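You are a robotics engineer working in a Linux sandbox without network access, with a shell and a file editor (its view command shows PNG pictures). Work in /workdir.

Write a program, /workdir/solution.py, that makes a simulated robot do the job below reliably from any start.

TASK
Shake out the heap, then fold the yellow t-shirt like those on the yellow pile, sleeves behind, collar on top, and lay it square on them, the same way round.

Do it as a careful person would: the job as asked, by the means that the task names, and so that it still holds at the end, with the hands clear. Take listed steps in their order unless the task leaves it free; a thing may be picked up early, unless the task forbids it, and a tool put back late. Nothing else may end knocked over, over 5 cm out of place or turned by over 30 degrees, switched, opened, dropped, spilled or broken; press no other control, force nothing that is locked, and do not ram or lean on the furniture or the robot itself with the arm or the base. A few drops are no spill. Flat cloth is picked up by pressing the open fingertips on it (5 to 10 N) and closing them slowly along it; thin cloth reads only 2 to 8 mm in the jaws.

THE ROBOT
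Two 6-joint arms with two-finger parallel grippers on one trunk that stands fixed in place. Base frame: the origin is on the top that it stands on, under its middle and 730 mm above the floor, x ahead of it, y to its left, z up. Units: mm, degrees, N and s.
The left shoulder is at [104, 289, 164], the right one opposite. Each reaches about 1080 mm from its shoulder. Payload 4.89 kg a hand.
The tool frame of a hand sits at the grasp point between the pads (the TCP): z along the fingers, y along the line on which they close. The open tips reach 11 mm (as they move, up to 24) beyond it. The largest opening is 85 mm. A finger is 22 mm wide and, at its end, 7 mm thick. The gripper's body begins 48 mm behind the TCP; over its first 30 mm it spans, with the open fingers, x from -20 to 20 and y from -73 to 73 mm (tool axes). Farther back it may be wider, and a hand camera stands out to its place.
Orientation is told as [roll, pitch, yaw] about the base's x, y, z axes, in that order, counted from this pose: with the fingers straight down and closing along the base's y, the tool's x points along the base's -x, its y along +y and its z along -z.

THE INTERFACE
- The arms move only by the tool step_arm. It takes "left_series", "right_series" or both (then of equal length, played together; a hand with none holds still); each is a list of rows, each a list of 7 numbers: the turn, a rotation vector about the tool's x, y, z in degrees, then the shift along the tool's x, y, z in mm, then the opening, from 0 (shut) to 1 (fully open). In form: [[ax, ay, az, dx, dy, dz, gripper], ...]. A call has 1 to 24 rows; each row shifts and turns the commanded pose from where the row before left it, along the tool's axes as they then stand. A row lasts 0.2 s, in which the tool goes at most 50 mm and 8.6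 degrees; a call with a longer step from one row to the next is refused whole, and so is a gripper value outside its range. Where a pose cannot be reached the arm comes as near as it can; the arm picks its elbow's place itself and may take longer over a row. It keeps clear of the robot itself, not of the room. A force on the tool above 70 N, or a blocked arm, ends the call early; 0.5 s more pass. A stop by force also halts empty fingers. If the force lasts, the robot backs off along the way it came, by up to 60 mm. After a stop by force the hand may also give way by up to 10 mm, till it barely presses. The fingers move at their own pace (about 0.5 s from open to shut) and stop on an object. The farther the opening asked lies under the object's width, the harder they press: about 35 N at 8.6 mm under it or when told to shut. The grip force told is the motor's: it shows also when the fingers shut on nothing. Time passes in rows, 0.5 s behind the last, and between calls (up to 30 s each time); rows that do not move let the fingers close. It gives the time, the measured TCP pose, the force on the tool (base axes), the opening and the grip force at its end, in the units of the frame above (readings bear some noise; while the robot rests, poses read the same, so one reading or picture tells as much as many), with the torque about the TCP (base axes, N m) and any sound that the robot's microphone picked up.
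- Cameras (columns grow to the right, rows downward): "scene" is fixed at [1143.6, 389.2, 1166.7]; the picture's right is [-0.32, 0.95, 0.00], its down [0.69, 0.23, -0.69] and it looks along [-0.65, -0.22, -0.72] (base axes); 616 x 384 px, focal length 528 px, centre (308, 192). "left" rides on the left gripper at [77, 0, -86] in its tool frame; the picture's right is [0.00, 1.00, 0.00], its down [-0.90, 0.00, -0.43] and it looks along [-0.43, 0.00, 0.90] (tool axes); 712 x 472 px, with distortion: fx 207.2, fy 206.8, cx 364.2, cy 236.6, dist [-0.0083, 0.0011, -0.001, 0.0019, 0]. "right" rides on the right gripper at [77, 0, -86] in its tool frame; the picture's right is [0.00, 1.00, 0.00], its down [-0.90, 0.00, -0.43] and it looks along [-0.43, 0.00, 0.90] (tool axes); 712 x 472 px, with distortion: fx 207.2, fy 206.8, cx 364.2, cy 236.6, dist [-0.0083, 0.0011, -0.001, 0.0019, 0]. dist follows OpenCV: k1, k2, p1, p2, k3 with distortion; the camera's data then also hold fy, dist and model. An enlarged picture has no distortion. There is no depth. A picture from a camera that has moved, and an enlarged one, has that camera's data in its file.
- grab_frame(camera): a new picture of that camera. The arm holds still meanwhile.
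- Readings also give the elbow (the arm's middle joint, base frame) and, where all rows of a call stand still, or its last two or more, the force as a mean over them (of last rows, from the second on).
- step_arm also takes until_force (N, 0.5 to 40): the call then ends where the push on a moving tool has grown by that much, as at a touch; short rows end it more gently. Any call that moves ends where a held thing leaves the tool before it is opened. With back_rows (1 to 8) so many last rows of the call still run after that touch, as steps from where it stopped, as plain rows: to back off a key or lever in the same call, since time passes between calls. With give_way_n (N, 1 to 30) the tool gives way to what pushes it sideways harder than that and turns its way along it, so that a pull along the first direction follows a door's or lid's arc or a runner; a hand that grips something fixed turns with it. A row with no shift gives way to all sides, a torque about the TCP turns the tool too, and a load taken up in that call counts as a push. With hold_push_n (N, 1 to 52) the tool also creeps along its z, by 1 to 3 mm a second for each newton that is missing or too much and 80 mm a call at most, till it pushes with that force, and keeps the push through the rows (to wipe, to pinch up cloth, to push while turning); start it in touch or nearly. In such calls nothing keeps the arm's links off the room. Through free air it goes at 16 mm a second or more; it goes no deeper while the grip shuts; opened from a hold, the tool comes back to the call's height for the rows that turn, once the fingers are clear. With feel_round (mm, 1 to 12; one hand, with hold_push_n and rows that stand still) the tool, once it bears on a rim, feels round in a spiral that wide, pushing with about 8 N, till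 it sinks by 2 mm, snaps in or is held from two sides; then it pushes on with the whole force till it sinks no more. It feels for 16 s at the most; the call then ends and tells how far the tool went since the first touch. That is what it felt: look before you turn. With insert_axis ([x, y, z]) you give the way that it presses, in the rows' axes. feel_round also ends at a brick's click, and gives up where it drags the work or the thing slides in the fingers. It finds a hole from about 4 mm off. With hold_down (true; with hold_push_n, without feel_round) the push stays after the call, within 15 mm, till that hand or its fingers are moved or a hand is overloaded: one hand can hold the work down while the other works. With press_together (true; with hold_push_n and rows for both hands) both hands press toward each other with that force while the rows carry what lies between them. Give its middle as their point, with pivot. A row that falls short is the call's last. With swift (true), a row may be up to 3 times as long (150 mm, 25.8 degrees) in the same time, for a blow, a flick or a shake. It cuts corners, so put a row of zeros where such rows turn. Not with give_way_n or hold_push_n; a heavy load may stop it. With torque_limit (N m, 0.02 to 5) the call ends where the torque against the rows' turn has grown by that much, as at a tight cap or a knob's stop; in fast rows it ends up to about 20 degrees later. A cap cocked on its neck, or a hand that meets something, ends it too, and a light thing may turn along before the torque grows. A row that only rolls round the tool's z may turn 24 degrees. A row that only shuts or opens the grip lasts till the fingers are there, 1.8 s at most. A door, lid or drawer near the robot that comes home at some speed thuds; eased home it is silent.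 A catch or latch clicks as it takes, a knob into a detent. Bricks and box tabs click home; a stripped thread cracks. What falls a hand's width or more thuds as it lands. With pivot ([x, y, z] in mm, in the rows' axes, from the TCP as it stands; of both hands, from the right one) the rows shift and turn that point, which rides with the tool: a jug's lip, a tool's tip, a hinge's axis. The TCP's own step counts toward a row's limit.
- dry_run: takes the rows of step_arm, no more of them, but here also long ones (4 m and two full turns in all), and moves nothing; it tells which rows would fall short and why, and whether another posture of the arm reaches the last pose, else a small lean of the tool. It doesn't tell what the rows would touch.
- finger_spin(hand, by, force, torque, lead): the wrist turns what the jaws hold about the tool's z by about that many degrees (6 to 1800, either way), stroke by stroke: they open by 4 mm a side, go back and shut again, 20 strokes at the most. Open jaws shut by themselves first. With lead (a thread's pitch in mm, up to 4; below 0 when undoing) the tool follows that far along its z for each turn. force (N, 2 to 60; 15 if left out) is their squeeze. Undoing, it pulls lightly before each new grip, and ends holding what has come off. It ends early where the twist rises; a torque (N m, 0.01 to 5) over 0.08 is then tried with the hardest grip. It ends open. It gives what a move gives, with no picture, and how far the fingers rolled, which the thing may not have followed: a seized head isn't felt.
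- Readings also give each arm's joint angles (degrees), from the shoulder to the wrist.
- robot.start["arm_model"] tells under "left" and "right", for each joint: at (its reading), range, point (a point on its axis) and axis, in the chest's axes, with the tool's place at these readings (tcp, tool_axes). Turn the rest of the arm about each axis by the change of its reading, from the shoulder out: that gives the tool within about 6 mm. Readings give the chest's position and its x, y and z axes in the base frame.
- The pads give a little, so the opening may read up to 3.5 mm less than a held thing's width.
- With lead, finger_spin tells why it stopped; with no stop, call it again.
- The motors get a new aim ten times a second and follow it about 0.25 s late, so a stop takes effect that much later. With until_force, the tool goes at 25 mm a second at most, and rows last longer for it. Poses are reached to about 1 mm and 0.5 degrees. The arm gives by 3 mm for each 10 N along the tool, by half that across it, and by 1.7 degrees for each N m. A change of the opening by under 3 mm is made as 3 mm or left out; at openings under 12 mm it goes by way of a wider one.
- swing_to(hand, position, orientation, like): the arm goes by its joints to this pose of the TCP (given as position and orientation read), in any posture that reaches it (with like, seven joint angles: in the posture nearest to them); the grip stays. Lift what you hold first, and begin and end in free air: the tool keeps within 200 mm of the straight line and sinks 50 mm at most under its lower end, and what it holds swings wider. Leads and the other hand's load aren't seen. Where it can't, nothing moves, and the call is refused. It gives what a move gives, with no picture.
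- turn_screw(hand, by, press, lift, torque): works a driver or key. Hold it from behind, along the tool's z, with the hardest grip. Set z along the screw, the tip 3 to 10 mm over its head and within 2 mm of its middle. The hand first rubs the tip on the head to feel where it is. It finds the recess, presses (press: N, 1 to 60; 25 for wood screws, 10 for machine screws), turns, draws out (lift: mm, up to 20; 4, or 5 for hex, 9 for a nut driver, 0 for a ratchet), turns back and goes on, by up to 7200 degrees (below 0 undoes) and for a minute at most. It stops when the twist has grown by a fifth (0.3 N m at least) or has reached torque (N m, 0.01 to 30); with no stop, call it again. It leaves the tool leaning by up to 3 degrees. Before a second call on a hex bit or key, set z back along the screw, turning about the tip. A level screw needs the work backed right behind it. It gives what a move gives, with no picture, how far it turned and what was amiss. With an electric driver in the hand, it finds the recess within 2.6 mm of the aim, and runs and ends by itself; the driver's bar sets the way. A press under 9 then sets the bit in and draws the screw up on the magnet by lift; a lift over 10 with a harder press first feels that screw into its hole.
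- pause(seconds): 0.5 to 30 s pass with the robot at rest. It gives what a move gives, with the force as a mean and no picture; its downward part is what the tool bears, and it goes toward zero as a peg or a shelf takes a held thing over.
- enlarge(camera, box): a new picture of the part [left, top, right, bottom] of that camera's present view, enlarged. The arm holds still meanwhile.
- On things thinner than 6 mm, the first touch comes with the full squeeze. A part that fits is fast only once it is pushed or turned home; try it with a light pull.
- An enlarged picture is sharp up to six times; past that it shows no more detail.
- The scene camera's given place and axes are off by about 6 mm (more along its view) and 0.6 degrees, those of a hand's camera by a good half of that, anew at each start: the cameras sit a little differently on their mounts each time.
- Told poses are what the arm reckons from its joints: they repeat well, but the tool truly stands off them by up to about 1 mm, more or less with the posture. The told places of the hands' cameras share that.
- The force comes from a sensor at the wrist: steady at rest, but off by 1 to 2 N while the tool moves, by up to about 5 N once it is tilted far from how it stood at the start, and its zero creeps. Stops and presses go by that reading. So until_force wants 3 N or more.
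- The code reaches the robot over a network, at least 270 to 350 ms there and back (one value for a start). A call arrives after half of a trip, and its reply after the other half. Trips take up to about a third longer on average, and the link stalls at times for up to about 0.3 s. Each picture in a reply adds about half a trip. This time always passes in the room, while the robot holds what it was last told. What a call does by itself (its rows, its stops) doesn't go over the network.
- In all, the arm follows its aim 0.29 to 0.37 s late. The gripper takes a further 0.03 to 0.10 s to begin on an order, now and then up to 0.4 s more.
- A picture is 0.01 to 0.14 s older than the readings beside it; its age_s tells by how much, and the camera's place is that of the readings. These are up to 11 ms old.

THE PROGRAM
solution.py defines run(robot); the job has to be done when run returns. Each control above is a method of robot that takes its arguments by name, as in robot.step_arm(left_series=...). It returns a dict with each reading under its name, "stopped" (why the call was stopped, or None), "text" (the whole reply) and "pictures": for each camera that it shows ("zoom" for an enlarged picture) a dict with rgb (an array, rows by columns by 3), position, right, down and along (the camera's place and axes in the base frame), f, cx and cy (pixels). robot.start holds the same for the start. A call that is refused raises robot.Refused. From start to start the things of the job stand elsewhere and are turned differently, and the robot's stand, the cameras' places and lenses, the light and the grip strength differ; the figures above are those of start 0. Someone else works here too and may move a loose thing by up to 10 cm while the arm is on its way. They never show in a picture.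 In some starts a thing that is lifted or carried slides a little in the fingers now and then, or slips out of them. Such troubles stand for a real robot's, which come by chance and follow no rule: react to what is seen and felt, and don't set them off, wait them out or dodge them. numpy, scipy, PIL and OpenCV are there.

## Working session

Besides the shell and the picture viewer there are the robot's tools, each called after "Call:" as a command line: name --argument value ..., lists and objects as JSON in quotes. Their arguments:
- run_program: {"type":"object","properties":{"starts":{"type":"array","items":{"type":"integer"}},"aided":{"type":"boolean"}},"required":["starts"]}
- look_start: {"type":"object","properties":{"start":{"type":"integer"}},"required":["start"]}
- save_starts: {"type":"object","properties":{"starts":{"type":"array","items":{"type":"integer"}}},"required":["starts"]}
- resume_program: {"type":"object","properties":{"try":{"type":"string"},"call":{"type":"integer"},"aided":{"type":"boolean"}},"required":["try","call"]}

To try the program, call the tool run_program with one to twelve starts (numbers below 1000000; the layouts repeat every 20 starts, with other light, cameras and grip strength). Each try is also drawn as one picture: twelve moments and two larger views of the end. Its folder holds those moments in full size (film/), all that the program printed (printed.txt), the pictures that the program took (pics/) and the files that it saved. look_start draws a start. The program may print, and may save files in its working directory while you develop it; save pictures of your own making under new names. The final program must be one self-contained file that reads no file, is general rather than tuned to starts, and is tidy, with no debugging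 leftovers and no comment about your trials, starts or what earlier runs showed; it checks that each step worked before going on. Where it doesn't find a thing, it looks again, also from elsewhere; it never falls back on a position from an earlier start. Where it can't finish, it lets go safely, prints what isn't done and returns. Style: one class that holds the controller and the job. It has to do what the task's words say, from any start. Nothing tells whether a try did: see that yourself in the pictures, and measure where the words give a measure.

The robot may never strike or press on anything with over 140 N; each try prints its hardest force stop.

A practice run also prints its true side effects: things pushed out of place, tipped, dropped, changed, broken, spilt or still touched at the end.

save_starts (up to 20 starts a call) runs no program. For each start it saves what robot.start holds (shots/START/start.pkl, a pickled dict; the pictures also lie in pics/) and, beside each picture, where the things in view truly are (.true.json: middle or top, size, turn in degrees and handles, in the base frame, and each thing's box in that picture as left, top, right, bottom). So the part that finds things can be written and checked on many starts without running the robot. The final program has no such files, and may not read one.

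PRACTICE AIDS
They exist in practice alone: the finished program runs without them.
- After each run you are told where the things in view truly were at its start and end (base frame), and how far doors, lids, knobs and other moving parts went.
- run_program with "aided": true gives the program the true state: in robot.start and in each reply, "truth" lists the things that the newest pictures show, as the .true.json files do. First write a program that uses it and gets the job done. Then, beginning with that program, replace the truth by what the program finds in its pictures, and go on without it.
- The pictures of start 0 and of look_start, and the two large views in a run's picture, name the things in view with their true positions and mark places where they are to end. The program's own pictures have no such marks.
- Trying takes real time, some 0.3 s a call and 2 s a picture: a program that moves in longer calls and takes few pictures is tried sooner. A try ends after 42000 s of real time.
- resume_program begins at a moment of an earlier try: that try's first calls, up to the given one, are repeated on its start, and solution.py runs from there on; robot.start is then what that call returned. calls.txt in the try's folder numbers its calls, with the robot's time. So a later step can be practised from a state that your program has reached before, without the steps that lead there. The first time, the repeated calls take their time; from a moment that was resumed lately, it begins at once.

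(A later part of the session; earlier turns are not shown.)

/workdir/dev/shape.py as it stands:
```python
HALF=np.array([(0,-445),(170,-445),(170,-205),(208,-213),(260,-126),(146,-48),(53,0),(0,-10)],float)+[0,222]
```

```bash
cd /workdir/dev; cat src/4_survey.py src/5_open.py src/6_fold.py
```

```text
    # ---- the table and the pile

    def round_mast(self, hand, start, goal):
        """A path between the arm's foot and the mast, from a pose in front to one behind or back."""
        angles = [wrap(-SIDE[hand] * bearing(pose[:2] - self.base[hand]) - 90.0) + 90.0 for pose in (start, goal)]
        path = []
        for angle in sorted((70.0, 95.0, 120.0, 145.0), reverse=angles[0] > angles[1]):
            if min(angles) + 10 < angle < max(angles) - 10:
                share = (angle - angles[0]) / (angles[1] - angles[0])
                pose = start + (goal - start) * share
                pose[:2] = self.base[hand] + np.interp(angle, [70, 120, 145], [280, 275, 330]) * heading(-SIDE[hand] * angle)
                pose[4:6] = -15.0 * heading(-SIDE[hand] * angle)
                path.append(shifted(pose, gap=goal[6]))
        return path + [goal]

    def look_round(self):
        """Finds the table's top and the pile, from in front of the mast and from behind it."""
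        front = {h: self.look_pose(h, (440.0, SIDE[h] * 230.0), 600.0) for h in HANDS}
        rear = {h: self.look_pose(h, (-150.0, SIDE[h] * 280.0), 600.0, -SIDE[h] * 85.0) for h in HANDS}
        self.move({h: [front[h]] for h in HANDS})
        pictures = [self.picture(h) for h in HANDS]
        self.move({h: self.round_mast(h, front[h], rear[h]) for h in HANDS})
        pictures += [self.picture(h) for h in HANDS]
        for middle in self.read_survey(pictures):
            self.carrier = min(HANDS, key=lambda h: np.linalg.norm(middle - self.base[h]))
            self.pile = self.measure_pile(middle)
            self.move({self.carrier: [rear[self.carrier]]})
            if self.pile:
                break
        self.move({h: self.round_mast(h, rear[h], front[h]) for h in HANDS})
        if not self.pile:
            raise Setback("the pile is not in view")

    def read_survey(self, pictures):
        """Notes the table's outline and returns the middles of the yellow things on it, the hindmost first."""
        yellow, green = np.any([self.colours(self.plan_view(picture, 0.0)) for picture in pictures], axis=0)
        tops = [part for whole in patches(yellow | green)[:1] for part in patches(whole & green)]
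        if not tops:
            raise Setback("the table is not in view")
        self.table = cv2.convexHull(GRID[np.any(tops, axis=0)].astype(np.float32))[:, 0].astype(float)
        yellow = sum(self.colours(self.plan_view(picture, 40.0))[0].astype(int) for picture in pictures) > 0
        middles = [GRID[part].mean(0) for part in patches(yellow) if part.sum() * CELL ** 2 > 12000]
        return sorted((m for m in middles if self.on_table(m) > 60 and m[0] < 60), key=lambda m: m[0])

    def view_over(self, hand, xy, height):
        """The clear pose nearest to having the hand's camera over a point behind the mast."""
        for pull in (0.0, 60.0, 120.0, 180.0, 240.0):
            spot = xy + pull * unit(np.array([-200.0, SIDE[hand] * 230.0]) - xy)
            for yaw in (120.0, 150.0, 90.0, 180.0, 60.0):
                pose = self.look_pose(hand, spot, height, -SIDE[hand] * yaw)
                if self.path_leeway({hand: [pose]}) > 8:
                    return pose
        raise Setback("the pile is out of reach")

    def measure_pile(self, middle):
        """Middle, collar bearing and (width, length) of the pile's top shirt, looked at from close by."""
        found = None
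        for _ in range(3):
            self.move({self.carrier: [self.view_over(self.carrier, middle, 500.0)]})
            found = self.folded_shirt(self.plan_view(self.picture(self.carrier), PILE_HEIGHT), middle)
            if not found or np.linalg.norm(found[0] - middle) < 40:
                break
            middle = found[0]
        return found

    def folded_shirt(self, hsv, near):
        """Middle, collar bearing and (width, length) of a folded shirt that a plan view shows near a point, or None."""
        yellow = self.colours(hsv)[0] & (np.linalg.norm(GRID - near, axis=-1) < 270)
        if yellow.sum() * CELL ** 2 < 12000:
            return None
        hue, saturation = np.median(hsv[yellow], axis=0)[:2]
        for part in patches(yellow & (hsv[..., 0] > hue - 5) & (hsv[..., 1] > 0.84 * saturation))[:1]:
            part = stamp([cv2.convexHull(GRID[part].astype(np.float32))[:, 0]]) > 0
            middle, angle, size = outline_box(GRID[part])
            discs = patches(self.print_mask([hsv], cv2.erode(np.uint8(part), np.ones((5, 5), np.uint8)) > 0))
            if discs and part.sum() * CELL ** 2 > 0.85 * size.prod() and 160 < size.min() and size.max() < 330:
                k = max(range(4), key=lambda quarter: heading(angle + 90 * quarter) @ (middle - GRID[discs[0]].mean(0)))
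                return middle, wrap(angle + 90 * k), size if k % 2 else size[::-1]
        return None

    # ---- opening the shirt out

    def choose_layout(self):
        """Picks the middle and collar bearing at which the shirt is folded, by the room on the table."""
        self.hem_hand, self.top_hand = self.carrier, OTHER[self.carrier]
        side, options = SIDE[self.top_hand], []
        for tilt, out, along in itertools.product(range(0, 21, 5), range(190, 260, 10), range(-20, 140, 10)):
            turn = side * (90.0 - tilt)
            middle = out * heading(-side * tilt) + along * heading(turn)
            far_hem, far_sleeve, near_hem, near_sleeve, hem = placed(
                [(side * u, v) for u, v in ((185, 50 - HALF_LENGTH), (250, HALF_LENGTH - 150), (-130, 25 - HALF_LENGTH), (-200, HALF_LENGTH - 135), (20, 5 - HALF_LENGTH))], middle, turn)
            room = [self.on_table(far_hem), self.on_table(far_sleeve) + 10, out - 195.0, np.linalg.norm(near_sleeve) - 135,
                    min(np.linalg.norm(p - self.base[self.hem_hand]) for p in (near_hem, hem)) - 230, np.linalg.norm(near_sleeve - self.base[self.top_hand]) - 215, 40.0 - abs(middle[1])]
            options.append((min(room) + 0.05 * sum(min(r, 40) for r in room) - 0.5 * tilt, middle, turn))
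        _, self.middle, self.turn = max(options, key=lambda option: option[0])

    def put_down(self):
        """Leaves the shirt, if it is held, in the middle of the table, and raises the hands."""
        holding = [h for h in HANDS if self.holds(h)][:1]
        for hand in HANDS:
            if hand not in holding:
                self.play({hand: [shifted(self.pose[hand], up=up, gap=PINCH_GAP) for up in (2, 4, max(6.0, 300 - self.pose[hand][2]))]})
        for hand in holding:
            self.move({OTHER[hand]: [self.rest_pose(OTHER[hand])], hand: self.carried(hand, [at(self.pose[hand], 330.0)])}, 100.0)
            front = self.stance(hand, np.array([290.0, 0.0, 520.0]), -SIDE[hand] * 45)
            self.move({hand: self.round_mast(hand, self.pose[hand], front) + [shifted(front, (0, SIDE[hand] * 60), -430)]}, 80.0)
            self.move(self.let_go({hand: (0, 0)}))
        self.move(self.to_look(HANDS))

    def shake_heap(self):
        """Takes the heap by its top, shakes it and draws it out on the table."""
        self.move({h: [self.look_pose(h, (300.0, SIDE[h] * 190.0))] for h in HANDS})
        cloth = self.look(HANDS, 30.0)[0] > 0
        spot = GRID.reshape(-1, 2)[cv2.distanceTransform(np.uint8(cloth), cv2.DIST_L2, 5).argmax()]
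        hand = self.hem_hand
        yaw = max((-SIDE[hand] * turn for turn in (45, 75, 15, 105)), key=lambda y: min(15, self.leeway({hand: self.stance(hand, at(spot, 20), y)})))
        self.make_room(hand, [self.stance(hand, at(spot, z), yaw) for z in (20.0, 260.0)])
        for height in (72.0, 40.0, 16.0):
            over = self.stance(hand, at(spot, height), yaw, FULL_GAP)
            self.move({hand: [shifted(over, up=up) for up in (120, 50, 15, 0)] + [shifted(over, up=2 * i, gap=gap) for i, gap in enumerate((40, 0, 0), 1)]})
            if self.holds(hand):
                break
        else:
            self.move({hand: [shifted(self.pose[hand], up=60, gap=PINCH_GAP)]})
            if not self.pinch({hand: (spot, heading(yaw + 90))}):
                raise Setback("the heap could not be picked up")
        side = SIDE[hand]
        shakes = [(300, -side * 110 + side * 25 * (-1) ** i, 470 + 45 * (-1) ** i) for i in range(5)]
        self.move({hand: self.carried(hand, [at(spot, 260)] + shakes, turn=-side * 45 - self.pose[hand][3])}, 110.0)
        self.move({hand: self.carried(hand, [(300, -side * 110, 320), (290, side * 80, 110), (280, side * 190, 45)])}, 70.0)
        self.move({hand: self.let_go({hand: (0, 0)})[hand] + [self.rest_pose(hand)], OTHER[hand]: [self.pose[OTHER[hand]]] * 5 + [self.side_look(OTHER[hand], -side * 70)]})

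    def side_look(self, hand, y):
        return self.look_pose(hand, (290.0, y), 430.0, -SIDE[hand] * 10.0)

    def pinch_trailing_end(self, hand):
        """Pinches the end of the cloth that lies farthest towards the hand's own side."""
        for _ in range(3):
            tip, outward = self.farthest_tip(self.look([hand])[0], np.array([0.0, SIDE[hand]]))
            if self.pinch({hand: (tip - 40.0 * outward, outward)}, [{hand: (np.array([200, SIDE[hand] * 255, 110.0]), 0.0)}]):
                return
            self.move({hand: [shifted(self.pose[hand], up=80, gap=PINCH_GAP), self.side_look(hand, tip[1])]})
        raise Setback("the cloth's end could not be pinched")

    def draw_out(self, hand):
        """Hangs the shirt from one hand, shakes it and draws it out; the other hand pinches the end that trails."""
        other, side = OTHER[hand], SIDE[hand]
        high = np.array([300, -side * 70, 625.0])
        lift = self.carried(hand, [self.pose[hand][:3] + 60 * UP, (300, side * 40, 220), (300, 0, 340)], -side * 50 - self.pose[hand][3])
        self.move({hand: lift, other: [self.pose[other], shifted(self.pose[other], gap=PINCH_GAP), self.rest_pose(other)]}, 100.0)
        self.move({hand: self.carried(hand, [high, high - 80 * UP] * 2 + [high])}, 100.0)
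        draw = self.carried(hand, [(300, -side * 70, 540), (300, side * 130, 300), (300, side * 270, 235)])
        self.move({hand: draw, other: [self.pose[other]] * 2 + [self.side_look(other, -side * 170)]}, 70.0)
        self.pinch_trailing_end(other)

    def spread(self, slack_width, height):
        """Raises both hands and draws them apart till the cloth is taut; returns how far apart they may stay."""
        self.move({h: self.carried(h, [self.pose[h][:3] + 50 * UP, (440, SIDE[h] * slack_width / 2, height)]) for h in HANDS}, 100.0)
        self.play({h: self.carried(h, [(440, SIDE[h] * (slack_width / 2 + 95), height)]) for h in HANDS}, until_force=3.0)
        if not all(map(self.holds, HANDS)):
            raise Setback("the cloth slipped out of the fingers")
        return self.pose["left"][1] - self.pose["right"][1] - 20.0

    def pinch_free_sleeve(self, width):
        """Lays down the shirt that hangs doubled between a hem corner and the far sleeve, and takes the free sleeve.

        Returns the bearing at which the collar lay and whether the print showed, or None if no sleeve lies free.
        """
        hand, side = self.top_hand, SIDE[self.top_hand]
        way = [(470, 0, 360), (420, 0, 300), (260, 0, 150), (205, 10, 90)]
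        self.move({h: self.carried(h, [(x, SIDE[h] * (width / 2 - slack), z) for x, slack, z in way]) for h in HANDS}, 70.0)
        hem = self.pose[self.hem_hand][:2]
        self.move({hand: [shifted(self.pose[hand], up=up, gap=PINCH_GAP) for up in (-10, -5, 90)] + [self.look_pose(hand, (310.0, side * 60.0), 520.0)]})
        seen, views = self.look([hand])
        seen *= GRID[..., 0] > hem[0] + 70
        if (seen > 0).sum() * CELL ** 2 < 15000:
            return None
        corner, slants = np.array([15 - HALF_WIDTH, 15 - HALF_LENGTH]), np.arange(14.0, 55.0, 5.0)

        def doubled(points, slant):
            along, beside = (points - corner) @ heading(90 - slant), (points - corner) @ heading(-slant)
            return np.stack([side * np.abs(beside), along], -1)

        shapes = [[doubled(layer, slant) for layer in creased(SHIRT, corner, heading(-slant))] for slant in slants]
        k, origin, turn, amiss = self.match(seen, shapes, side * 90.0 + np.array([-9.0, 0.0, 9.0]), hem - (25.0, 0.0))
        if slants[k] < 31 or amiss > 0.2:
            return None
        disc, sleeve = placed(doubled(np.array([PRINT_AT, (-215.0, HALF_LENGTH - 140)]), slants[k]), origin, turn)
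        turn -= side * slants[k]
        outward = heading(turn - side * 105.0)
        spot = self.edge_along(seen, sleeve, outward) - 36.0 * outward
        route = self.lay_route({hand: (225.0, HALF_LENGTH - 135)}, True)[hand]
        if not self.pinch({hand: (spot, outward)}, [{hand: (tip, wrap(self.turn - turn + side * 15))} for tip in route[2:]], alone=True):
            return None
        return turn - side * 15, self.shows_print(seen, views, disc)

    @staticmethod
    def edge_along(seen, start, outward):
        """Where the cloth ends on a line through a point near its edge."""
        line = start + np.arange(-60.0, 100.0, 2.0)[:, None] * outward
        inside = np.where(seen[tuple(cell_of(line).T)] > 0, 1, -1)
        return line[np.argmax(np.cumsum(inside))]

    def open_out(self):
        """From any state to the shirt lying across the table; tells whether it lies face down, with the near side folded in."""
        self.shake_heap()
        self.pinch_trailing_end(self.top_hand)
        self.draw_out(self.top_hand)
        for _ in range(2):
            self.draw_out(self.hem_hand)
            found = self.pinch_free_sleeve(self.spread(np.linalg.norm(self.pose["left"][:3] - self.pose["right"][:3]), 400.0))
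            if found:
                turn, face_up = found
                self.move({self.top_hand: self.carried(self.top_hand, [self.pose[self.top_hand][:3] + 120 * UP], wrap(self.turn - turn))}, 100.0)
                width = self.spread(255.0, 470.0)
                hem = 25.0 - HALF_LENGTH
                self.lay({self.hem_hand: (150.0, hem), self.top_hand: (225.0, hem + np.sqrt(width ** 2 - 75.0 ** 2))}, face_up, {self.top_hand: 0.0})
                return face_up
        raise Setback("the shirt did not open")

    # ---- folding

    def side_edges(self, seen, polygons, middle, turn, side):
        """For each hand the edge to pinch on one side (+1 or -1) of the flat shirt, with its place in the pattern."""
        outward = placed((side, 0.0), np.zeros(2), turn)
        choices = {
            self.hem_hand: ((HALF_WIDTH, -HALF_LENGTH), [(HALF_WIDTH - 30, up - HALF_LENGTH) for up in range(26, 130, 10)]),
            self.top_hand: ((245, HALF_LENGTH - 140), [(218 - 8 * k, HALF_LENGTH - 132 - 2 * k) for k in range(7)]),
        }
        edges, spots, amiss = {}, {}, 0.0
        for hand, (feature, points) in choices.items():
            shift, wrong = self.local_shift(seen, polygons, placed(np.multiply(feature, (side, 1)), middle, turn))
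            points = np.array(points, float) * (side, 1)
            point = max(points, key=lambda p: min(self.on_table(placed(p, middle + shift, turn) + PINCH_GAP * outward), 16.0))
            edges[hand], spots[hand] = (placed(point, middle + shift, turn), outward), np.abs(point[0]) * np.array([1, 0]) + (0, point[1])
            amiss = max(amiss, wrong + np.linalg.norm(shift) / 400)
        return edges, spots, amiss

    def fold_line(self, along):
        """How far from the shirt's middle line the sides are folded; a little less at the hem, which lies hidden."""
        return self.pile[2][0] / 2 - np.interp(along, [-HALF_LENGTH, HALF_LENGTH], [self.taper, -self.taper / 3]) - 2.0

    def lay_route(self, spots, fold):
        """The fingertips' way from the hanging shirt to its place on the table, with the held side folded in or not."""
        outward, routes = heading(self.turn - SIDE[self.top_hand] * 90.0), {}
        for hand, (u, v) in spots.items():
            flat, extra, flap = self.middle - u * outward + v * heading(self.turn), u - 140.0, u - self.fold_line(v)
            taut = 45.0 + 0.4 * extra
            way = [(480 + extra, 460 + extra), (390 + extra, 340 + extra), (150 + 0.6 * extra, 150 + 0.8 * extra), (0.2 * taut, taut)]
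            if fold:
                way += [(0.55 * flap + 5, 18 + 0.6 * flap), (1.1 * flap, 14 + 0.62 * flap), (1.65 * flap - 3, 14 + 0.35 * flap), (2 * flap - 6, 14.0)]
            else:
                way += [(0.25 * taut + 6, 20.0)]
            routes[hand] = [at(flat + out * outward, z) for out, z in way]
        return routes

    def lay(self, spots, fold, spins):
        """Lays the shirt that hangs by one side in its place; `spots` are the held points of the pattern."""
        routes, outward = self.lay_route(spots, fold), heading(self.turn - SIDE[self.top_hand] * 90.0)
        spins = {h: spins.get(h, -SIDE[h] * 90.0 + self.turn - SIDE[self.top_hand] * 90.0 - self.pose[h][3]) for h in HANDS}
        self.move({h: self.carried(h, [self.pose[h][:3] + 50 * UP, routes[h][0]], spins[h]) for h in HANDS}, 100.0)
        self.move({h: self.carried(h, routes[h][1:4]) for h in HANDS}, 65.0)
        self.move({h: self.carried(h, routes[h][4:]) for h in HANDS}, 40.0)
        self.finish_fold({h: outward * (1.0 if fold else 0.0) for h in HANDS})

    def finish_fold(self, onward):
        paths = self.let_go(onward)
        self.move({h: path[:5] for h, path in paths.items()}, 48.0)
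        self.move({h: paths.get(h, [self.pose[h]])[-1:] + [self.look_pose(h, (290.0, SIDE[h] * 190.0))] for h in HANDS})

    def fold_sides(self, near_folded):
        """Turns the shirt over by its far side till it lies face down with the near side folded in, then folds the far side in."""
        side = SIDE[self.top_hand]
        widths = np.append(np.arange(80.0, 175.0, 8.0), [200.0, 230.0, 259.0])
        shapes = [creased(SHIRT, np.array([-side * width, 0.0]), np.array([-side, 0.0])) for width in widths]
        for _ in range(4):
            seen, views = self.look(HANDS)
            k, middle, turn, amiss = self.match(seen, shapes, self.turn + np.arange(-18.0, 19.0, 9.0))
            if amiss > 0.3:
                raise Setback("the shirt does not lie open")
            face_up = self.shows_print(seen, views, placed(PRINT_AT, middle, turn))
            ready = near_folded and not face_up and amiss < 0.15 and widths[k] < 135
            edges, spots, _ = self.side_edges(seen, [placed(layer, middle, turn) for layer in shapes[k]], middle, turn, side)
            routes, spin = self.lay_route(spots, face_up), wrap(self.turn - turn)
            if ready:
                routes, spin = {}, 0.0
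                for hand, (spot, outward) in edges.items():
                    flap = (spot - middle) @ outward - self.fold_line(spots[hand][1]) + np.clip(widths[k] - self.fold_line(0.0), -10, 10) / 2
                    way = [(0.15 * flap, 16 + 0.3 * flap), (0.55 * flap, 16 + 0.6 * flap), (1.1 * flap, 14 + 0.62 * flap), (1.65 * flap - 3, 16 + 0.35 * flap), (2 * flap - 6, 17.0)]
                    routes[hand] = [at(spot - back * outward, z) for back, z in way]
            if not self.pinch(edges, [{h: (routes[h][i], spin) for h in HANDS} for i in (3, -1)]):
                self.move({h: [shifted(self.pose[h], up=3, gap=PINCH_GAP), shifted(self.pose[h], up=80, gap=PINCH_GAP), self.look_pose(h, (290.0, SIDE[h] * 190.0))] for h in HANDS})
            elif ready:
                self.move({h: self.carried(h, routes[h]) for h in HANDS}, 40.0)
                return self.finish_fold({h: -edges[h][1] for h in HANDS})
            else:
                self.lay(spots, face_up, {h: spin for h in HANDS})
                near_folded = face_up
        raise Setback("the sides could not be folded in")

    def seen_box(self, seen, turn):
        """Middle, lengthwise direction and (width, length) of the folded cloth, whose length lies about along `turn`."""
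        middle, angle, size = outline_box(GRID[seen > 0])
        k = max(range(4), key=lambda quarter: heading(angle + 90 * quarter) @ heading(turn))
        return middle, heading(angle + 90 * k), size if k % 2 else size[::-1]

    def fold_in_half(self):
        seen, _ = self.look(HANDS)
        middle, along, (width, length) = self.seen_box(seen, self.turn)
        if width > self.pile[2][0] + 90 or length < 330:
            raise Setback("the sides are not folded in")
        outward = along if self.collar_over else -along
        spot = self.edge_along(seen, middle + outward * length / 2, outward) - 32.0 * outward
        goal = self.edge_along(seen, middle - outward * length / 2, -outward) + (40.0 if self.collar_over else 32.0) * outward
        span = np.linalg.norm(goal - spot)
        route = [at(spot + (goal - spot) * share, 20 + span * rise) for share, rise in ((0.03, 0.08), (0.2, 0.24), (0.5, 0.32), (0.78, 0.22), (0.95, 0.07), (1.0, 0.0))]
        ends = {h: [self.stance(h, at(p, z), bearing(outward) + 90.0) for p in (spot, goal) for z in (10.0, 110.0)] for h in HANDS}
        hand = max(HANDS, key=lambda h: min(self.leeway({h: pose, OTHER[h]: self.rest_pose(OTHER[h], 115.0)}) for pose in ends[h]))
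        self.make_room(hand, ends[hand])
        if not self.pinch({hand: (spot, outward)}, [{hand: (tip, 0.0)} for tip in route[2:]]):
            raise Setback("the end could not be pinched")
        self.move({hand: self.carried(hand, route)}, 48.0)
        path = self.let_go({hand: -outward})[hand]
        self.move({hand: path}, 48.0)
        self.move(self.to_look([hand]))
        self.move(self.to_look([OTHER[hand]]))

    # ---- onto the pile

    def carry_to_pile(self):
        hand = self.carrier
        seen, _ = self.look(HANDS, 15.0)
        middle, along, (_, length) = self.seen_box(seen, self.turn)
        outward = -along if self.collar_over else along
        spot = self.edge_along(seen, middle + outward * length / 2, outward) - 42.0 * outward
        centre, collar, size = self.pile
        way, hang = heading(collar), length - 42.0
        goal = centre + way * (length / 2 - 42.0)
        spin = wrap(collar - bearing(-along) + SIDE[hand] * 90.0) - SIDE[hand] * 90.0
        route = [at(goal - way * hang * back, PILE_HEIGHT + 16 + hang * rise) for back, rise in ((1.1, 1.2), (1.1, 1.0), (0.7, 0.86), (0.35, 0.58), (0.12, 0.28), (0.0, 0.0))]
        self.make_room(hand, [self.stance(hand, at(spot, z), bearing(outward) + 90.0) for z in (10.0, 110.0)])
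        if not self.pinch({hand: (spot, outward)}, [{hand: (tip, spin)} for tip in (route[0], route[-1])], 14.0):
            raise Setback("the folded shirt could not be pinched")
        self.move({hand: self.carried(hand, [at(spot - outward * hang * back, 20 + hang * rise) for back, rise in ((0.05, 0.25), (0.3, 0.7), (0.7, 1.0), (0.9, 1.5))])}, 48.0)
        over = self.carried(hand, route[:1], spin)[0]
        self.move({hand: self.round_mast(hand, self.pose[hand], shifted(over, up=40))}, 60.0)
        self.move({hand: self.carried(hand, route)}, 40.0)
        self.move({hand: self.let_go({hand: way})[hand]}, 48.0)
        self.move({hand: [self.view_over(hand, centre, 500.0)]})
        return self.folded_shirt(self.plan_view(self.picture(hand), PILE_HEIGHT + 20), centre)
```

```bash
cd /workdir/dev; cat wrap.py job.py views.py; cat fake.py; ls /workdir/runs | tail -20; ls /workdir/runs/012_start2; cat /workdir/runs/012_start2/log.txt
```

```text
# ---------------- development wrapper
import time, traceback
from PIL import Image
def fmt(x):
    if isinstance(x,np.ndarray): return str(np.round(x).astype(int).tolist()).replace(' ','')
    if isinstance(x,(float,np.floating)): return f'{x:.2f}' if abs(x)<3 else f'{x:.0f}'
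    if isinstance(x,(tuple,list)): return '('+','.join(map(fmt,x))+')'
    if isinstance(x,dict): return '{'+' '.join(f'{k[0]}:{fmt(v)}' for k,v in x.items())+'}'
    return str(x)
class Dev(ShirtFolder):
    def __init__(s,robot):
        super().__init__(robot); s.f=open('log.txt','w'); s.t0=time.time(); s.k=0; s.im=None; s.tr=None; s.truth()
    def say(s,*a): print(*map(fmt,a),file=s.f,flush=True)
    def where(s):
        return next(f'{f.name}' for f in traceback.extract_stack()[::-1] if f.name not in('where','play','move','look','picture','match','pinch','<dictcomp>','<listcomp>','finish_fold'))
    def truth(s):
        for t in s.now.get('truth',[]):
            if t['name']=='yellow band t-shirt':
                c=fmt(np.array(t['own_corners']+[t['neck']]))+f" open {t['lies_open']} top {t['top_z']:.0f}"; s.T=t
                if c[:40]!=s.tr: s.say('    truth',c)
                s.tr=c[:40]
    def picture(s,c):
        p=super().picture(c); s.truth(); return p
    def move(s,paths,pace=140.0):
        m,why,pos=min(((min(d.values()),min(d,key=d.get),p) for p in s.steps(paths,70.,25.) for d in [s.margins(p)]),key=lambda a:a[0])
        if m<6: s.say('   path',s.where(),m,why,pos)
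        return super().move(paths,pace)
    def play(s,paths,pace=48.0,**o):
        ok=super().play(paths,pace,**o); n=s.now
        s.say(f"[{time.time()-s.t0:.0f}|{n['t']}]",s.where(),'PINCH' if 'hold_push_n' in o else '','' if ok else 'SHORT '+str(n['stopped'])[:90],*[f"{h[0]}{fmt(s.read_pose(h,0)[:4])} F{np.linalg.norm(n[h+'_contact_force']):.0f} g{n[h+'_finger_gap']}/{n[h+'_finger_force']:.0f}" for h in paths]); return ok
    def flush(s):
        if s.im is not None: Image.fromarray(s.im).save(f'view{s.k:02d}.png')
    def px(s,P): P=np.asarray(P,float); return np.round(np.stack([(440-P[...,1])/2,(700-P[...,0])/2],-1)).astype(np.int32)
    def look(s,hands,height=3.0):
        seen,views=super().look(hands,height); s.k+=1
        rgb=[cv2.cvtColor(v,cv2.COLOR_HSV2RGB) for v in views]; w=[sum(s.colours(v))*1.+(v[...,2]>0)*0.01 for v in views]
        im=(sum(r*k[...,None] for r,k in zip(rgb,w))/(sum(w)[...,None]+1e-6)*255).clip(0,255).astype(np.uint8)
        s.im=cv2.resize(im[400:205:-1,335:115:-1],None,fx=2,fy=2,interpolation=cv2.INTER_CUBIC); s.say('    view',s.k,s.where())
        cv2.polylines(s.im,[s.px(s.table)],True,(255,255,255)); cv2.putText(s.im,s.where(),(4,385),0,0.5,(255,255,255))
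        if hasattr(s,'T'):
            for i,p in enumerate(s.T['own_corners']+[s.T['neck']]): cv2.putText(s.im,'hhssn'[i],tuple(s.px(p[:2])+[-3,4]),0,0.45,(255,0,0))
        s.flush(); return seen,views
    def match(s,seen,shapes,turns,origin=None):
        r=super().match(seen,shapes,turns,origin); s.say('    match',r)
        cv2.polylines(s.im,[s.px(placed(p,r[1],r[2])) for p in shapes[r[0]]],True,(0,255,255)); s.flush(); return r
    def side_edges(s,*a):
        r=super().side_edges(*a); s.say('    edges',{h:e[0] for h,e in r[0].items()},r[1],r[2]); return r
    def shows_print(s,*a):
        r=super().shows_print(*a); s.say('    print',r); return r
    def seen_box(s,*a):
        r=super().seen_box(*a); s.say('    box',r[0],bearing(r[1]),r[2]); return r
    def pinch(s,edges,*a,**k):
        for spot,o in edges.values(): cv2.line(s.im,tuple(s.px(spot)),tuple(s.px(spot+o*PINCH_GAP)),(255,0,255),2)
        s.flush(); return super().pinch(edges,*a,**k)
def run(robot):
    s=Dev(robot)
    try: job(s)
    except Setback as e: s.say('STOPPED',e); print('STOPPED',e)
    except Exception: s.say('CRASH',traceback.format_exc()); print(traceback.format_exc())
def job(s):
    n=int(abs(s.now['right_position'][0])+abs(s.now['left_position'][1]))
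    s.collar_over=n%2==0; s.taper=(4.,12.)[n//2%2]; s.say('variant',s.collar_over,s.taper)
    s.look_round(); s.say('pile',s.pile,s.carrier,'edges',s.table.sum(1).max(),(s.table[:,0]-s.table[:,1]).max())
    s.choose_layout(); s.say('layout',s.middle,s.turn)
    import os
    if os.environ.get('FLAT'): s.move({h:[s.look_pose(h,(300.,SIDE[h]*190.))] for h in HANDS}); folded=False
    else: folded=s.open_out()
    s.fold_sides(folded); s.fold_in_half(); s.say('result',s.carry_to_pile())
import sys,glob
from PIL import Image,ImageDraw
# views.py size pattern dir... : one row per dir
w=int(sys.argv[1]); rows=[sorted(glob.glob(d+'/'+sys.argv[2])) for d in sys.argv[3:]]; per=1560//w
rows=[r[i:i+per] for r in rows for i in range(0,max(1,len(r)),per)]
a=Image.open([r for r in rows if r][0][0]); h=w*a.height//a.width
im=Image.new('RGB',(w*max(map(len,rows)),h*len(rows)))
for i,r in enumerate(rows):
    for j,f in enumerate(r):
        a=Image.open(f).convert('RGB').resize((w,h),Image.LANCZOS); ImageDraw.Draw(a).text((2,2),f.split('/')[-2].split('start')[-1]+' '+f.split('/')[-1][:-4]); im.paste(a,(j*w,i*h))
im.save('/workdir/pics/a.png')
# a crude stand-in (one-layer cloth, no self collision) to catch plain mistakes before spending simulator time
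import sys,pickle,json,os,runpy,time,numpy as np,cv2
sys.path.insert(0,'/workdir/dev')
from scipy.spatial.transform import Rotation as Rot
from scipy.sparse import coo_matrix
from scipy.sparse.csgraph import dijkstra
from cam import project
R0=np.diag([-1.,1,-1])
HALF=np.array([(0,-240),(170,-240),(170,70),(215,40),(265,140),(165,222),(60,240),(0,225)],float)
exec(open('/workdir/dev/shape.py').read()) if os.path.exists('/workdir/dev/shape.py') else None
def reach(gap): return 11+57*(np.sqrt(1-(gap/114-0.1045)**2)-0.766)
def rot2(a): c,s=np.cos(np.radians(a)),np.sin(np.radians(a)); return np.array([[c,-s],[s,c]])
class Fake:
    class Refused(Exception): pass
    def __init__(s,n,aided=True):
        s.rng=np.random.default_rng(n); n%=20; s.aided=aided
        st=pickle.load(open(f'/workdir/shots/{n}/start.pkl','rb')); t=json.load(open(f'/workdir/shots/{n}/pics/000_scene.true.json'))['things'][0]
        s.cams={k:dict(v) for k,v in st['pictures'].items()}; s.s={k:v for k,v in st.items() if k!='pictures'}
        s.pose={h:(np.array(st[h+'_position'],float),R0.copy()) for h in('left','right')}; s.gap={h:85. for h in s.pose}; s.held={}; s.t=0.; s.k=0; s.cand={}
        corner,ang={0:((610,-55),45),1:((600,-50),45),2:((690,-10),45),3:((680,-10),45),4:((610,-50),45),5:((640,40),45),7:((580,10),-45),9:((640,-30),-45),10:((570,0),45),12:((690,-20),45),14:((590,0),45),17:((610,-10),45),18:((680,15),45),8:((690,0),45),11:((680,0),45)}.get(n,((610,-45),45))
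        s.A=rot2(ang); s.c=np.array(corner,float); s.sg=1 if ang>0 else -1
        s.pile=s.c+s.A@([-927,585] if ang>0 else [-927,-215]); s.pileyaw=ang-90+s.rng.uniform(-6,6)
        poly=np.vstack([HALF,(HALF*[-1,1])[-2:0:-1]]).astype(np.float32); g=22.
        I,J=np.meshgrid(np.arange(-14,15),np.arange(-13,14),indexing='ij'); U=np.stack([I*g,J*g],-1)
        d=np.array([[cv2.pointPolygonTest(poly,tuple(map(float,u)),True) for u in r] for r in U]); ok=d>-13
        idx=np.where(ok,np.cumsum(ok).reshape(ok.shape)-1,-1); s.U=U[ok].copy(); I,J=I[ok],J[ok]
        dense=np.vstack([np.linspace(poly[i],poly[(i+1)%len(poly)],80) for i in range(len(poly))])
        for i in np.where(d[ok]<9)[0]: s.U[i]=dense[np.linalg.norm(dense-s.U[i],axis=1).argmin()]
        s.key=[int(np.linalg.norm(s.U-k,axis=1).argmin()) for k in (HALF[1],HALF[1]*[-1,1],HALF[4],HALF[4]*[-1,1],HALF[-1])]
        P=np.pad(idx,2,constant_values=-1); sh=lambda a,b:P[2+a:P.shape[0]-2+a,2+b:P.shape[1]-2+b][ok]; me=np.arange(len(s.U)); s.groups=[]
        for a,b,k in((1,0,1),(0,1,1),(1,1,.6),(1,-1,.6),(2,0,.05),(0,2,.05)):
            o=sh(a,b); col=((I if a else J)//max(abs(a),abs(b)))%2
            for c in(0,1):
                m=(o>=0)&(col==c); s.groups.append((me[m],o[m],np.linalg.norm(s.U[me[m]]-s.U[o[m]],axis=1),k))
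        T=np.vstack([np.stack([me,sh(1,0),sh(1,1)],1),np.stack([me,sh(1,1),sh(0,1)],1)]); s.T=T[(T>=0).all(1)]
        e=[np.concatenate([g[i] for g in s.groups[:8]]) for i in range(3)]; s.geo=dijkstra(coo_matrix((e[2]+1e-6,(e[0],e[1])),shape=(len(me),)*2),directed=False)
        s.geo=np.minimum(s.geo,np.linalg.norm(s.U[:,None]-s.U[None],axis=2)*1.02)
        r=np.linalg.norm(s.U,axis=1); th=np.arctan2(s.U[:,1],s.U[:,0])+s.rng.uniform(0,6); rr=r*(0.33+0.12*np.sin(5*th+r/60))
        s.X=np.stack([t['centre'][0]+rr*np.cos(th),t['centre'][1]+rr*np.sin(th),np.maximum(2,125-r*0.6)],1); s.V=np.zeros_like(s.X); s.awake=False; s.stamp=-r/1000
        if os.environ.get('FLAT'):
            sd=-1 if n in(7,9) else 1; a=sd*80+s.rng.uniform(-5,5); u=s.U*[(-1 if os.environ['FLAT']=='down' else 1),1]; s.X=np.c_[u@rot2(a-90).T+[235,sd*30],np.full(len(u),2.)]
        s.start=s.reply(list(s.cams))
    def floor(s,X):
        l=(X[:,:2]-s.c)@s.A; on=(l[:,0]<0)&(l[:,0]>-1280)&(l[:,1]*s.sg>0)&(l[:,1]*s.sg<800); z=np.where(on&(X[:,2]>-25),2.,-728.)
        l=(X[:,:2]-s.pile)@rot2(s.pileyaw); return np.where((abs(l[:,0])<113)&(abs(l[:,1])<101)&(X[:,2]>30),52.,z)
    def advance(s,new,T=0.2):
        n=int(T/0.004); old=dict(s.pose); s.pose=dict(old,**new); s.t+=T
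        if not s.awake: return
        X,V,dt=s.X,s.V,0.004; w=np.ones(len(X))
        for h,(i,_) in s.held.items(): w[i]=0
        G=[(a,b,L,(k*w[a]/np.maximum(w[a]+w[b],1e-9))[:,None],(k*w[b]/np.maximum(w[a]+w[b],1e-9))[:,None]) for a,b,L,k in s.groups]
        for k in range(1,n+1):
            X0=X.copy(); V[:,2]-=9810*dt; V*=0.975; X=X+V*dt; fl=s.floor(X0)
            for h,(i,loc) in s.held.items():
                X[i]=(old[h][0]+loc@old[h][1].T)*(1-k/n)+(s.pose[h][0]+loc@s.pose[h][1].T)*k/n
                d=X-X[i[0]]; r=np.linalg.norm(d,axis=1)+1e-9; X=X-d*(w*np.maximum(0,r-s.geo[i[0]]-6)/r)[:,None]
            for a,b,L,wa,wb in G:
                d=X[b]-X[a]; r=np.sqrt((d*d).sum(1))+1e-9; d*=(1-L/r)[:,None]; X[a]+=wa*d; X[b]-=wb*d
            pen=np.maximum(fl-X[:,2],0)*w; X[:,2]+=pen; d=(X-X0)[:,:2]; r=np.linalg.norm(d,axis=1)+1e-9; X[:,:2]-=d*np.minimum(1,1.5*pen/r)[:,None]
            V=(X-X0)/dt
        s.stamp=np.where(X[:,2]>fl+14,s.t+X[:,2]/1e4,s.stamp); s.X,s.V=X,V
        if not s.held and abs(V).max()<25: s.awake=False
    def grip(s,h,g):
        p,R=s.pose[h]; loc=(s.X-p)@R
        if g<s.gap[h]-1 and h not in s.held:
            m=np.where((abs(loc[:,0])<17)&(abs(loc[:,1])<s.gap[h]/2+6)&(loc[:,2]>-30)&(loc[:,2]<reach(g)+6))[0]; s.cand[h]=np.union1d(s.cand.get(h,[]),m).astype(int)
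            if g<8:
                m=s.cand.pop(h)
                if len(m): m=m[np.argsort(abs(loc[m,1]))]; l=loc[m]*[1,0.1,0]; l[:,2]=np.minimum(22,8+abs(loc[m,1])*0.5); s.held[h]=(m,l); s.awake=True
        if g>s.gap[h]+1: s.cand.pop(h,None)
        if g>12 and h in s.held: del s.held[h]
        s.gap[h]=g
    def step_arm(s,left_series=None,right_series=None,**k):
        ser={h:r for h,r in(('left',left_series),('right',right_series)) if r}; lim=3 if k.get('swift') else 1; n=len(next(iter(ser.values()))); stopped=None
        assert n<=24 and all(len(r)==n for r in ser.values())
        for i in range(n):
            new={}
            for h,rs in ser.items():
                r=rs[i]; assert np.linalg.norm(r[3:6])<=50*lim and np.linalg.norm(r[:3])<=8.6*lim and 0<=r[6]<=1,r
                p,R=s.pose[h]; p=p+R@r[3:6]; R=R@Rot.from_rotvec(r[:3],degrees=True).as_matrix(); tip=p+R[:,2]*reach(r[6]*85); fl=s.floor(np.array([[tip[0],tip[1],100]]))[0]
                if k.get('hold_push_n'): p=p+R[:,2]*np.clip((tip[2]-fl)/-R[2,2],-20,4)
                elif k.get('until_force') and tip[2]<fl: p=p+[0,0,fl-tip[2]]; stopped='touch: the force on the tool changed by as much as was asked'
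                elif tip[2]<fl-6: print('FAKE: rammed',h,tip.round())
                new[h]=(p,R)
            if k.get('until_force') and len(s.held)==2:
                geo=s.geo[s.held['left'][0][0],s.held['right'][0][0]]-5; d0=np.linalg.norm(s.pose['left'][0]-s.pose['right'][0]); d1=np.linalg.norm(new['left'][0]-new['right'][0])
                if d1>geo: f=np.clip((geo-d0)/(d1-d0),0,1); new={h:(s.pose[h][0]*(1-f)+f*new[h][0],new[h][1]) for h in new}; stopped='force'
            s.advance(new)
            for h,rs in ser.items(): s.grip(h,rs[i][6]*85)
            if stopped: break
        s.advance({},0.4); s.t+=0.5; return s.reply([],stopped)
    def dry_run(s,**k): s.t+=0.35; return s.reply([])
    def pause(s,seconds): s.advance({},seconds); return s.reply([])
    def grab_frame(s,camera): s.t+=0.45; return s.reply([camera])
    def reply(s,cams,stopped=None):
        r=dict(s.s); r.update(t=round(s.t,1),stopped=stopped,text='',pictures={c:s.render(c) for c in cams})
        for h,(p,R) in s.pose.items():
            r[h+'_position']=p.round(1).tolist(); r[h+'_orientation']=Rot.from_matrix(R@R0.T).as_euler('xyz',degrees=True).tolist(); r[h+'_finger_gap']=4. if h in s.held else round(s.gap[h],1); r[h+'_contact_force']=[0,0,0.]
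        if s.aided: r['truth']=[dict(name='yellow band t-shirt',centre=s.X.mean(0).round().tolist(),own_corners=s.X[s.key[:4]].round().tolist(),neck=s.X[s.key[4]].round().tolist(),lies_open=0,top_z=s.X[:,2].max())]
        return r
    def render(s,c):
        p=dict(s.cams[c]); H,W=p['rgb'].shape[:2]
        if c!='scene':
            P,R=s.pose[c]; p.update(position=P+R@[77,0,-86.],right=R@[0,1.,0],down=R@[-.9024,0,-.431],along=R@[-.431,0,.9024],dist=np.zeros(5))
        u,v=np.meshgrid(np.arange(W),np.arange(H)); D=p['along']+((u-p['cx'])/p['f'])[...,None]*p['right']+((v-p['cy'])/p.get('fy',p['f']))[...,None]*p['down']
        hit=lambda z:(p['position'][:2]+D[...,:2]*((z-p['position'][2])/np.minimum(D[...,2:],-1e-6)))
        im=np.zeros((H,W,3),np.uint8); im[:]=(180,108,58); l=(hit(0)-s.c)@s.A
        im[(l[...,0]<0)&(l[...,0]>-1280)&(l[...,1]*s.sg>0)&(l[...,1]*s.sg<800)]=(98,116,86); im[np.linalg.norm(hit(0),axis=-1)<48]=(110,110,110)
        l=(hit(9)-s.pile)@rot2(s.pileyaw); im[(abs(l[...,0])<140)&(abs(l[...,1])<115)]=(175,140,90)
        for z in(15,32,50): l=(hit(z)-s.pile)@rot2(s.pileyaw); im[(abs(l[...,0])<113)&(abs(l[...,1])<101)]=(120+z,95+z,35)
        r=np.hypot(l[...,0]+40,l[...,1]); im[r<46]=(58,48,36); im[r<14]=(200,100,35)
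        uv=project(p,s.X); Z=s.X[:,2]+np.argsort(np.argsort(s.stamp))/len(s.X)*8; Q=np.c_[s.X[:,:2],Z][s.T]; N=np.cross(Q[:,1]-Q[:,0],Q[:,2]-Q[:,0]); N/=np.linalg.norm(N,axis=1)[:,None]+1e-9
        to=p['position']-Q.mean(1); front=(N*to).sum(1)>0; m=s.U[s.T].mean(1); r=np.hypot(m[:,0],m[:,1]-70)
        for i in np.argsort(Q[:,:,2].mean(1)):
            q=uv[s.T[i]]
            if abs(q).max()<3000: cv2.fillConvexPoly(im,(q*16).astype(np.int32),tuple((np.array((200,100,35) if front[i] and r[i]<14 else (58,48,36) if front[i] and r[i]<46 else (190,150,45))*(0.7+0.3*abs(N[i,2]))).tolist()),shift=4)
        if c!='scene':
            o=(85-s.gap[c])*0.85
            for sg in(1,-1): cv2.fillPoly(im,[np.array([(364+sg*x,y) for x,y in((76-o,274),(95-o,274),(140-o,335),(200-o/2,340),(340,472),(0,472),(0,395),(100-o,395),(105-o,365))],np.int32)],(35,33,30))
        p['rgb']=np.clip(im+s.rng.normal(0,2,im.shape),0,255).astype(np.uint8); s.k+=1; cv2.imwrite(f'f{s.k:03d}_{c}.png',p['rgb'][...,::-1]); return p
if __name__=='__main__':
    for n in sys.argv[1:]:
        d=f'/tmp/fake/{n}'; os.system(f'rm -rf {d}; mkdir -p {d}'); os.chdir(d); t0=time.time(); f=Fake(int(n))
        runpy.run_path(os.environ.get('PROG','/workdir/solution.py'))['run'](f); t=open('log.txt').read().splitlines() if os.path.exists('log.txt') else []
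        l=(f.X[:,:2]-f.pile)@rot2(f.pileyaw)
        print(n,f'sim {f.t:.0f}s real {time.time()-t0:.0f}s box',l.min(0).round(),l.max(0).round(),[x.strip() for x in t if x.startswith('   path') or 'CRASH' in x or 'STOPPED' in x])
009_start4
009_start5
010_start0
010_start1
010_start2
010_start3
010_start4
010_start5
011_start0
011_start1
011_start2
011_start3
011_start4
011_start5
012_start0
012_start1
012_start2
012_start3
012_start4
012_start5
calls.txt
film
film.png
log.txt
pics
printed.txt
solution.py
view01.png
view02.png
view03.png
view04.png
view05.png
view06.png
view07.png
view08.png
view09.png
view10.png
    truth [[291,154,2],[329,223,1],[432,156,1],[254,215,3],[449,244,2]] open 0.17 top 128
variant True 12
[3|2.5] look_round   l[510,230,485,0] F1 g85.2/0 r[509,-230,485,0] F0 g85.2/0
[13|6.6] look_round   l[-145,211,485,-85] F0 g85.2/0 r[-144,-212,485,85] F0 g85.2/0
[20|9.2] measure_pile   r[-366,-122,385,120] F1 g85.2/0
[25|12.0] look_round   r[-144,-211,485,85] F0 g85.2/0
[30|15.3] look_round   l[509,230,484,0] F1 g85.2/0 r[508,-230,484,0] F1 g85.2/0
pile ([-336,-176],-41,[200,225]) right edges 776 672
layout [260,3] 75
[33|17.7] shake_heap   l[371,190,475,0] F1 g85.2/0 r[370,-190,475,0] F0 g85.2/0
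    view 1 shake_heap
[43|21.3] make_room   l[430,420,330,-10] F1 g85.2/0
[112|26.0] shake_heap   r[332,212,78,45] F0 g6.0/18
[191|29.7] shake_heap   r[300,85,515,45] F2 g6.0/18
[255|32.7] shake_heap   r[280,-189,45,45] F1 g6.0/18
[307|36.9] shake_heap   r[431,-420,329,10] F1 g85.2/0 l[358,58,315,-10] F1 g85.2/0
    truth [[306,-43,1],[247,-58,31],[339,19,1],[252,-55,1],[344,7,20]] open 0.23 top 53
    view 2 pinch_trailing_end
[326|39.8] pinch_trailing_end   l[211,16,6,23] F1 g50.3/0
[395|42.5] pinch_trailing_end PINCH  l[221,-7,5,23] F10 g5.3/22
[451|44.8] draw_out   l[300,1,336,-50] F1 g4.8/21 r[431,-421,330,10] F0 g85.2/0
[497|47.4] draw_out   l[301,-70,622,-50] F1 g4.8/21
[559|50.7] draw_out   l[299,270,232,-50] F1 g4.8/22 r[359,-158,315,10] F1 g85.2/0
    truth [[300,62,9],[180,-48,2],[327,89,5],[316,298,165],[362,268,135]] open 0.28 top 261
    view 3 pinch_trailing_end
[618|53.8] pinch_trailing_end   r[194,-39,5,-9] F2 g50.3/0
[696|57.3] pinch_trailing_end PINCH  r[198,-15,6,-9] F7 g6.5/19
[749|59.5] draw_out   r[302,2,337,49] F1 g5.3/31 l[430,420,326,-10] F1 g85.2/0
[807|62.1] draw_out   r[304,72,622,50] F2 g5.3/31
[874|65.3] draw_out   r[300,-269,233,50] F0 g5.3/31 l[358,158,311,-10] F1 g85.2/0
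    truth [[257,-222,3],[293,-279,231],[331,-132,1],[236,31,1],[320,-44,2]] open 0.26 top 256
    view 4 pinch_trailing_end
[942|68.2] pinch_trailing_end   l[251,77,3,2] F4 g50.0/0
[1014|71.0] pinch_trailing_end PINCH  l[251,53,6,2] F9 g5.3/23
[1085|74.2] spread   l[438,199,398,1] F1 g5.3/23 r[441,-197,397,50] F1 g5.3/30
[1141|76.5] spread  SHORT stopped in row 1 (right hand): the force on the tool changed by as much as was asked; the  l[439,224,398,2] F1 g5.3/23 r[440,-223,397,50] F2 g5.3/30
[1238|80.2] pinch_free_sleeve   l[206,205,89,1] F1 g4.8/22 r[208,-204,89,50] F1 g5.3/30
[1302|82.5] pinch_free_sleeve   l[379,61,404,0] F1 g85.2/0
    truth [[383,-80,2],[200,-215,88],[417,-88,1],[160,216,5],[293,164,2]] open 0.47 top 112
    view 5 pinch_free_sleeve
    match (5,[169,-267],93,0.05)
[1382|85.7] pinch_free_sleeve   l[413,-96,4,39] F0 g50.0/0
[1450|88.5] pinch_free_sleeve PINCH  l[399,-78,4,39] F8 g2.7/10
    print False
[1485|89.9] open_out   l[398,-77,121,75] F1 g2.7/10
[1533|92.1] spread   l[438,126,467,75] F1 g2.7/10 r[441,-128,469,50] F1 g5.3/31
[1598|95.0] spread  SHORT stopped in row 2 (right hand): the force on the tool changed by as much as was asked; the  l[438,166,468,75] F2 g2.7/10 r[441,-167,471,50] F2 g5.3/31
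[1646|97.0] lay   l[615,18,544,75] F2 g2.7/10 r[537,-276,470,75] F1 g5.3/31
[1730|100.6] lay   l[83,162,81,75] F1 g2.7/10 r[73,-152,48,75] F1 g5.3/31
   path lay 0.68 left mast {l:[95,157,20,75,-3,14,0] r:[81,-153,20,75,-4,-11,0]}
[1767|102.0] lay   l[93,159,22,75] F0 g2.7/10 r[82,-154,20,75] F1 g4.8/31
   path lay 1.39 left mast {l:[95,157,22,75,-3,14,20] r:[81,-153,22,75,-4,-11,20]}
[1801|104.0] lay   l[94,159,74,75] F0 g50.0/0 r[82,-154,71,75] F0 g50.0/0
[1807|106.1] lay   l[360,191,475,0] F1 g84.8/0 r[358,-191,474,0] F1 g84.8/0
    truth [[296,-317,3],[78,-173,21],[96,155,34],[472,-58,1],[314,142,2]] open 0.82 top 51
    view 6 fold_sides
    match (13,[234,-44],66,0.06)
    print False
    edges {r:[282,-288] l:[465,-50]} {r:[140,-196] l:[218,90]} 0.04
[1827|110.3] fold_sides   r[305,-299,5,66] F0 g50.0/0 l[486,-60,5,-114] F1 g50.0/0
[1885|113.1] fold_sides PINCH  r[284,-289,2,66] F9 g2.4/20 l[465,-50,4,-114] F9 g4.8/22
[1936|115.6] lay   l[610,3,535,-105] F2 g4.8/20 r[535,-273,458,75] F1 g2.4/20
[2021|119.2] lay   l[85,143,73,-105] F1 g4.8/20 r[80,-154,42,75] F1 g2.4/20
[2060|120.6] lay   l[95,140,17,-105] F1 g4.8/20 r[88,-155,17,75] F1 g2.4/20
[2092|122.6] lay   l[95,141,69,-105] F1 g50.0/0 r[88,-155,70,75] F1 g50.0/0
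[2099|125.0] lay   l[359,191,471,0] F1 g85.2/0 r[357,-189,472,0] F1 g85.2/0
    truth [[56,-175,10],[364,-261,2],[514,68,1],[79,135,16],[310,96,25]] open 0.78 top 31
    view 7 fold_sides
    match (14,[258,-12],76,0.15)
    print True
    edges {r:[352,-236] l:[495,64]} {r:[140,-196] l:[218,90]} 0.15
[2119|129.1] fold_sides   r[375,-241,2,77] F1 g50.3/0 l[517,58,1,76] F1 g50.0/0
[2180|131.9] fold_sides PINCH  r[352,-236,3,77] F7 g3.2/31 l[494,64,3,76] F7 g4.1/18
[2237|134.4] lay   l[612,0,535,75] F1 g3.6/30 r[537,-274,456,75] F1 g3.2/31
[2304|138.0] lay   l[87,141,75,75] F1 g3.2/31 r[81,-152,43,75] F1 g3.2/31
[2357|140.7] lay   l[299,85,12,75] F1 g3.2/32 r[169,-176,12,75] F1 g3.2/31
[2391|142.7] lay   l[352,71,64,75] F0 g50.3/0 r[222,-190,64,75] F1 g50.0/0
[2398|144.8] lay   l[359,188,472,0] F1 g85.2/0 r[359,-190,472,0] F1 g85.2/0
    truth [[353,-271,2],[179,-187,7],[308,92,5],[517,10,9],[322,178,2]] open 0.68 top 36
    view 8 fold_sides
    match (5,[261,-20],76,0.04)
    print False
    edges {r:[345,-238] l:[497,24]} {r:[140,-186] l:[218,90]} 0.04
[2420|148.8] fold_sides   r[368,-244,2,76] F1 g50.3/0 l[522,19,2,77] F1 g50.3/0
[2470|151.6] fold_sides PINCH  r[345,-238,3,76] F7 g3.6/10 l[498,24,4,76] F8 g4.4/32
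[2547|154.6] fold_sides   l[254,82,15,76] F1 g4.4/31 r[252,-217,15,76] F1 g3.6/10
[2588|156.7] fold_sides   l[201,95,66,77] F0 g50.0/0 r[198,-203,67,76] F1 g50.3/0
[2594|158.7] fold_sides   l[359,191,471,0] F1 g84.8/0 r[358,-190,472,0] F1 g85.2/0
    truth [[228,-233,11],[180,-191,7],[294,105,11],[239,68,21],[323,181,2]] open 0.49 top 42
    view 9 fold_in_half
    box [240,-22] 77 [207,437]
[2601|161.4] make_room   l[428,421,326,-10] F1 g84.8/0
[2612|164.1] fold_in_half   r[287,191,1,-13] F1 g50.3/0
[2656|166.9] fold_in_half PINCH  r[283,167,2,-13] F7 g2.0/10
[2713|170.5] fold_in_half   r[198,-199,18,-13] F1 g2.0/10
[2747|172.9] fold_in_half   r[185,-252,136,-13] F1 g50.3/0
[2767|174.5] fold_in_half   r[337,-191,472,0] F1 g85.2/0
[2772|176.2] fold_in_half   l[338,192,471,0] F1 g84.8/0
    truth [[216,-264,10],[168,-221,5],[243,-115,10],[199,-101,20],[212,-262,13]] open 0.26 top 56
    view 10 carry_to_pile
    box [209,-152] 79 [206,228]
[2779|178.9] make_room   l[427,421,326,-10] F0 g84.8/0
[2791|181.3] carry_to_pile   r[189,-249,17,-11] F1 g50.3/0
[2842|184.2] carry_to_pile PINCH  r[188,-223,9,-11] F8 g3.2/19
[2901|187.8] carry_to_pile   r[227,-58,297,-11] F1 g3.2/18
[2952|191.8] carry_to_pile   r[-435,-86,327,49] F1 g2.7/31
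[3020|195.2] carry_to_pile   r[-282,-221,64,49] F1 g2.7/30
[3053|197.6] carry_to_pile   r[-240,-257,183,49] F1 g50.0/0
[3056|199.4] carry_to_pile   r[-370,-113,382,120] F1 g85.2/0
    truth [[-183,-84,10],[-185,-121,35],[-373,-150,68],[-292,-146,76],[-261,-199,57]] open 0.27 top 133
result None
```

```bash
cd /workdir/dev; python3 views.py 312 'view*.png' /workdir/runs/012_start2; nproc; cat /workdir/runs/012_start2/calls.txt | tail -50
```

```text
2
44 97.0 s step_arm
45 100.6 s step_arm
46 102.0 s step_arm
47 104.0 s step_arm
48 106.1 s step_arm
49 106.4 s grab_frame
50 106.9 s grab_frame
51 110.3 s step_arm
52 113.1 s step_arm
53 115.6 s step_arm
54 119.2 s step_arm
55 120.6 s step_arm
56 122.6 s step_arm
57 125.0 s step_arm
58 125.4 s grab_frame
59 125.8 s grab_frame
60 129.1 s step_arm
61 131.9 s step_arm
62 134.4 s step_arm
63 138.0 s step_arm
64 140.7 s step_arm
65 142.7 s step_arm
66 144.8 s step_arm
67 145.1 s grab_frame
68 145.6 s grab_frame
69 148.8 s step_arm
70 151.6 s step_arm
71 154.6 s step_arm
72 156.7 s step_arm
73 158.7 s step_arm
74 159.0 s grab_frame
75 159.5 s grab_frame
76 161.4 s step_arm
77 164.1 s step_arm
78 166.9 s step_arm
79 170.5 s step_arm
80 172.9 s step_arm
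81 174.5 s step_arm
82 176.2 s step_arm
83 176.5 s grab_frame
84 177.0 s grab_frame
85 178.9 s step_arm
86 181.3 s step_arm
87 184.2 s step_arm
88 187.8 s step_arm
89 191.8 s step_arm
90 195.2 s step_arm
91 197.6 s step_arm
92 199.4 s step_arm
93 199.7 s grab_frame
```

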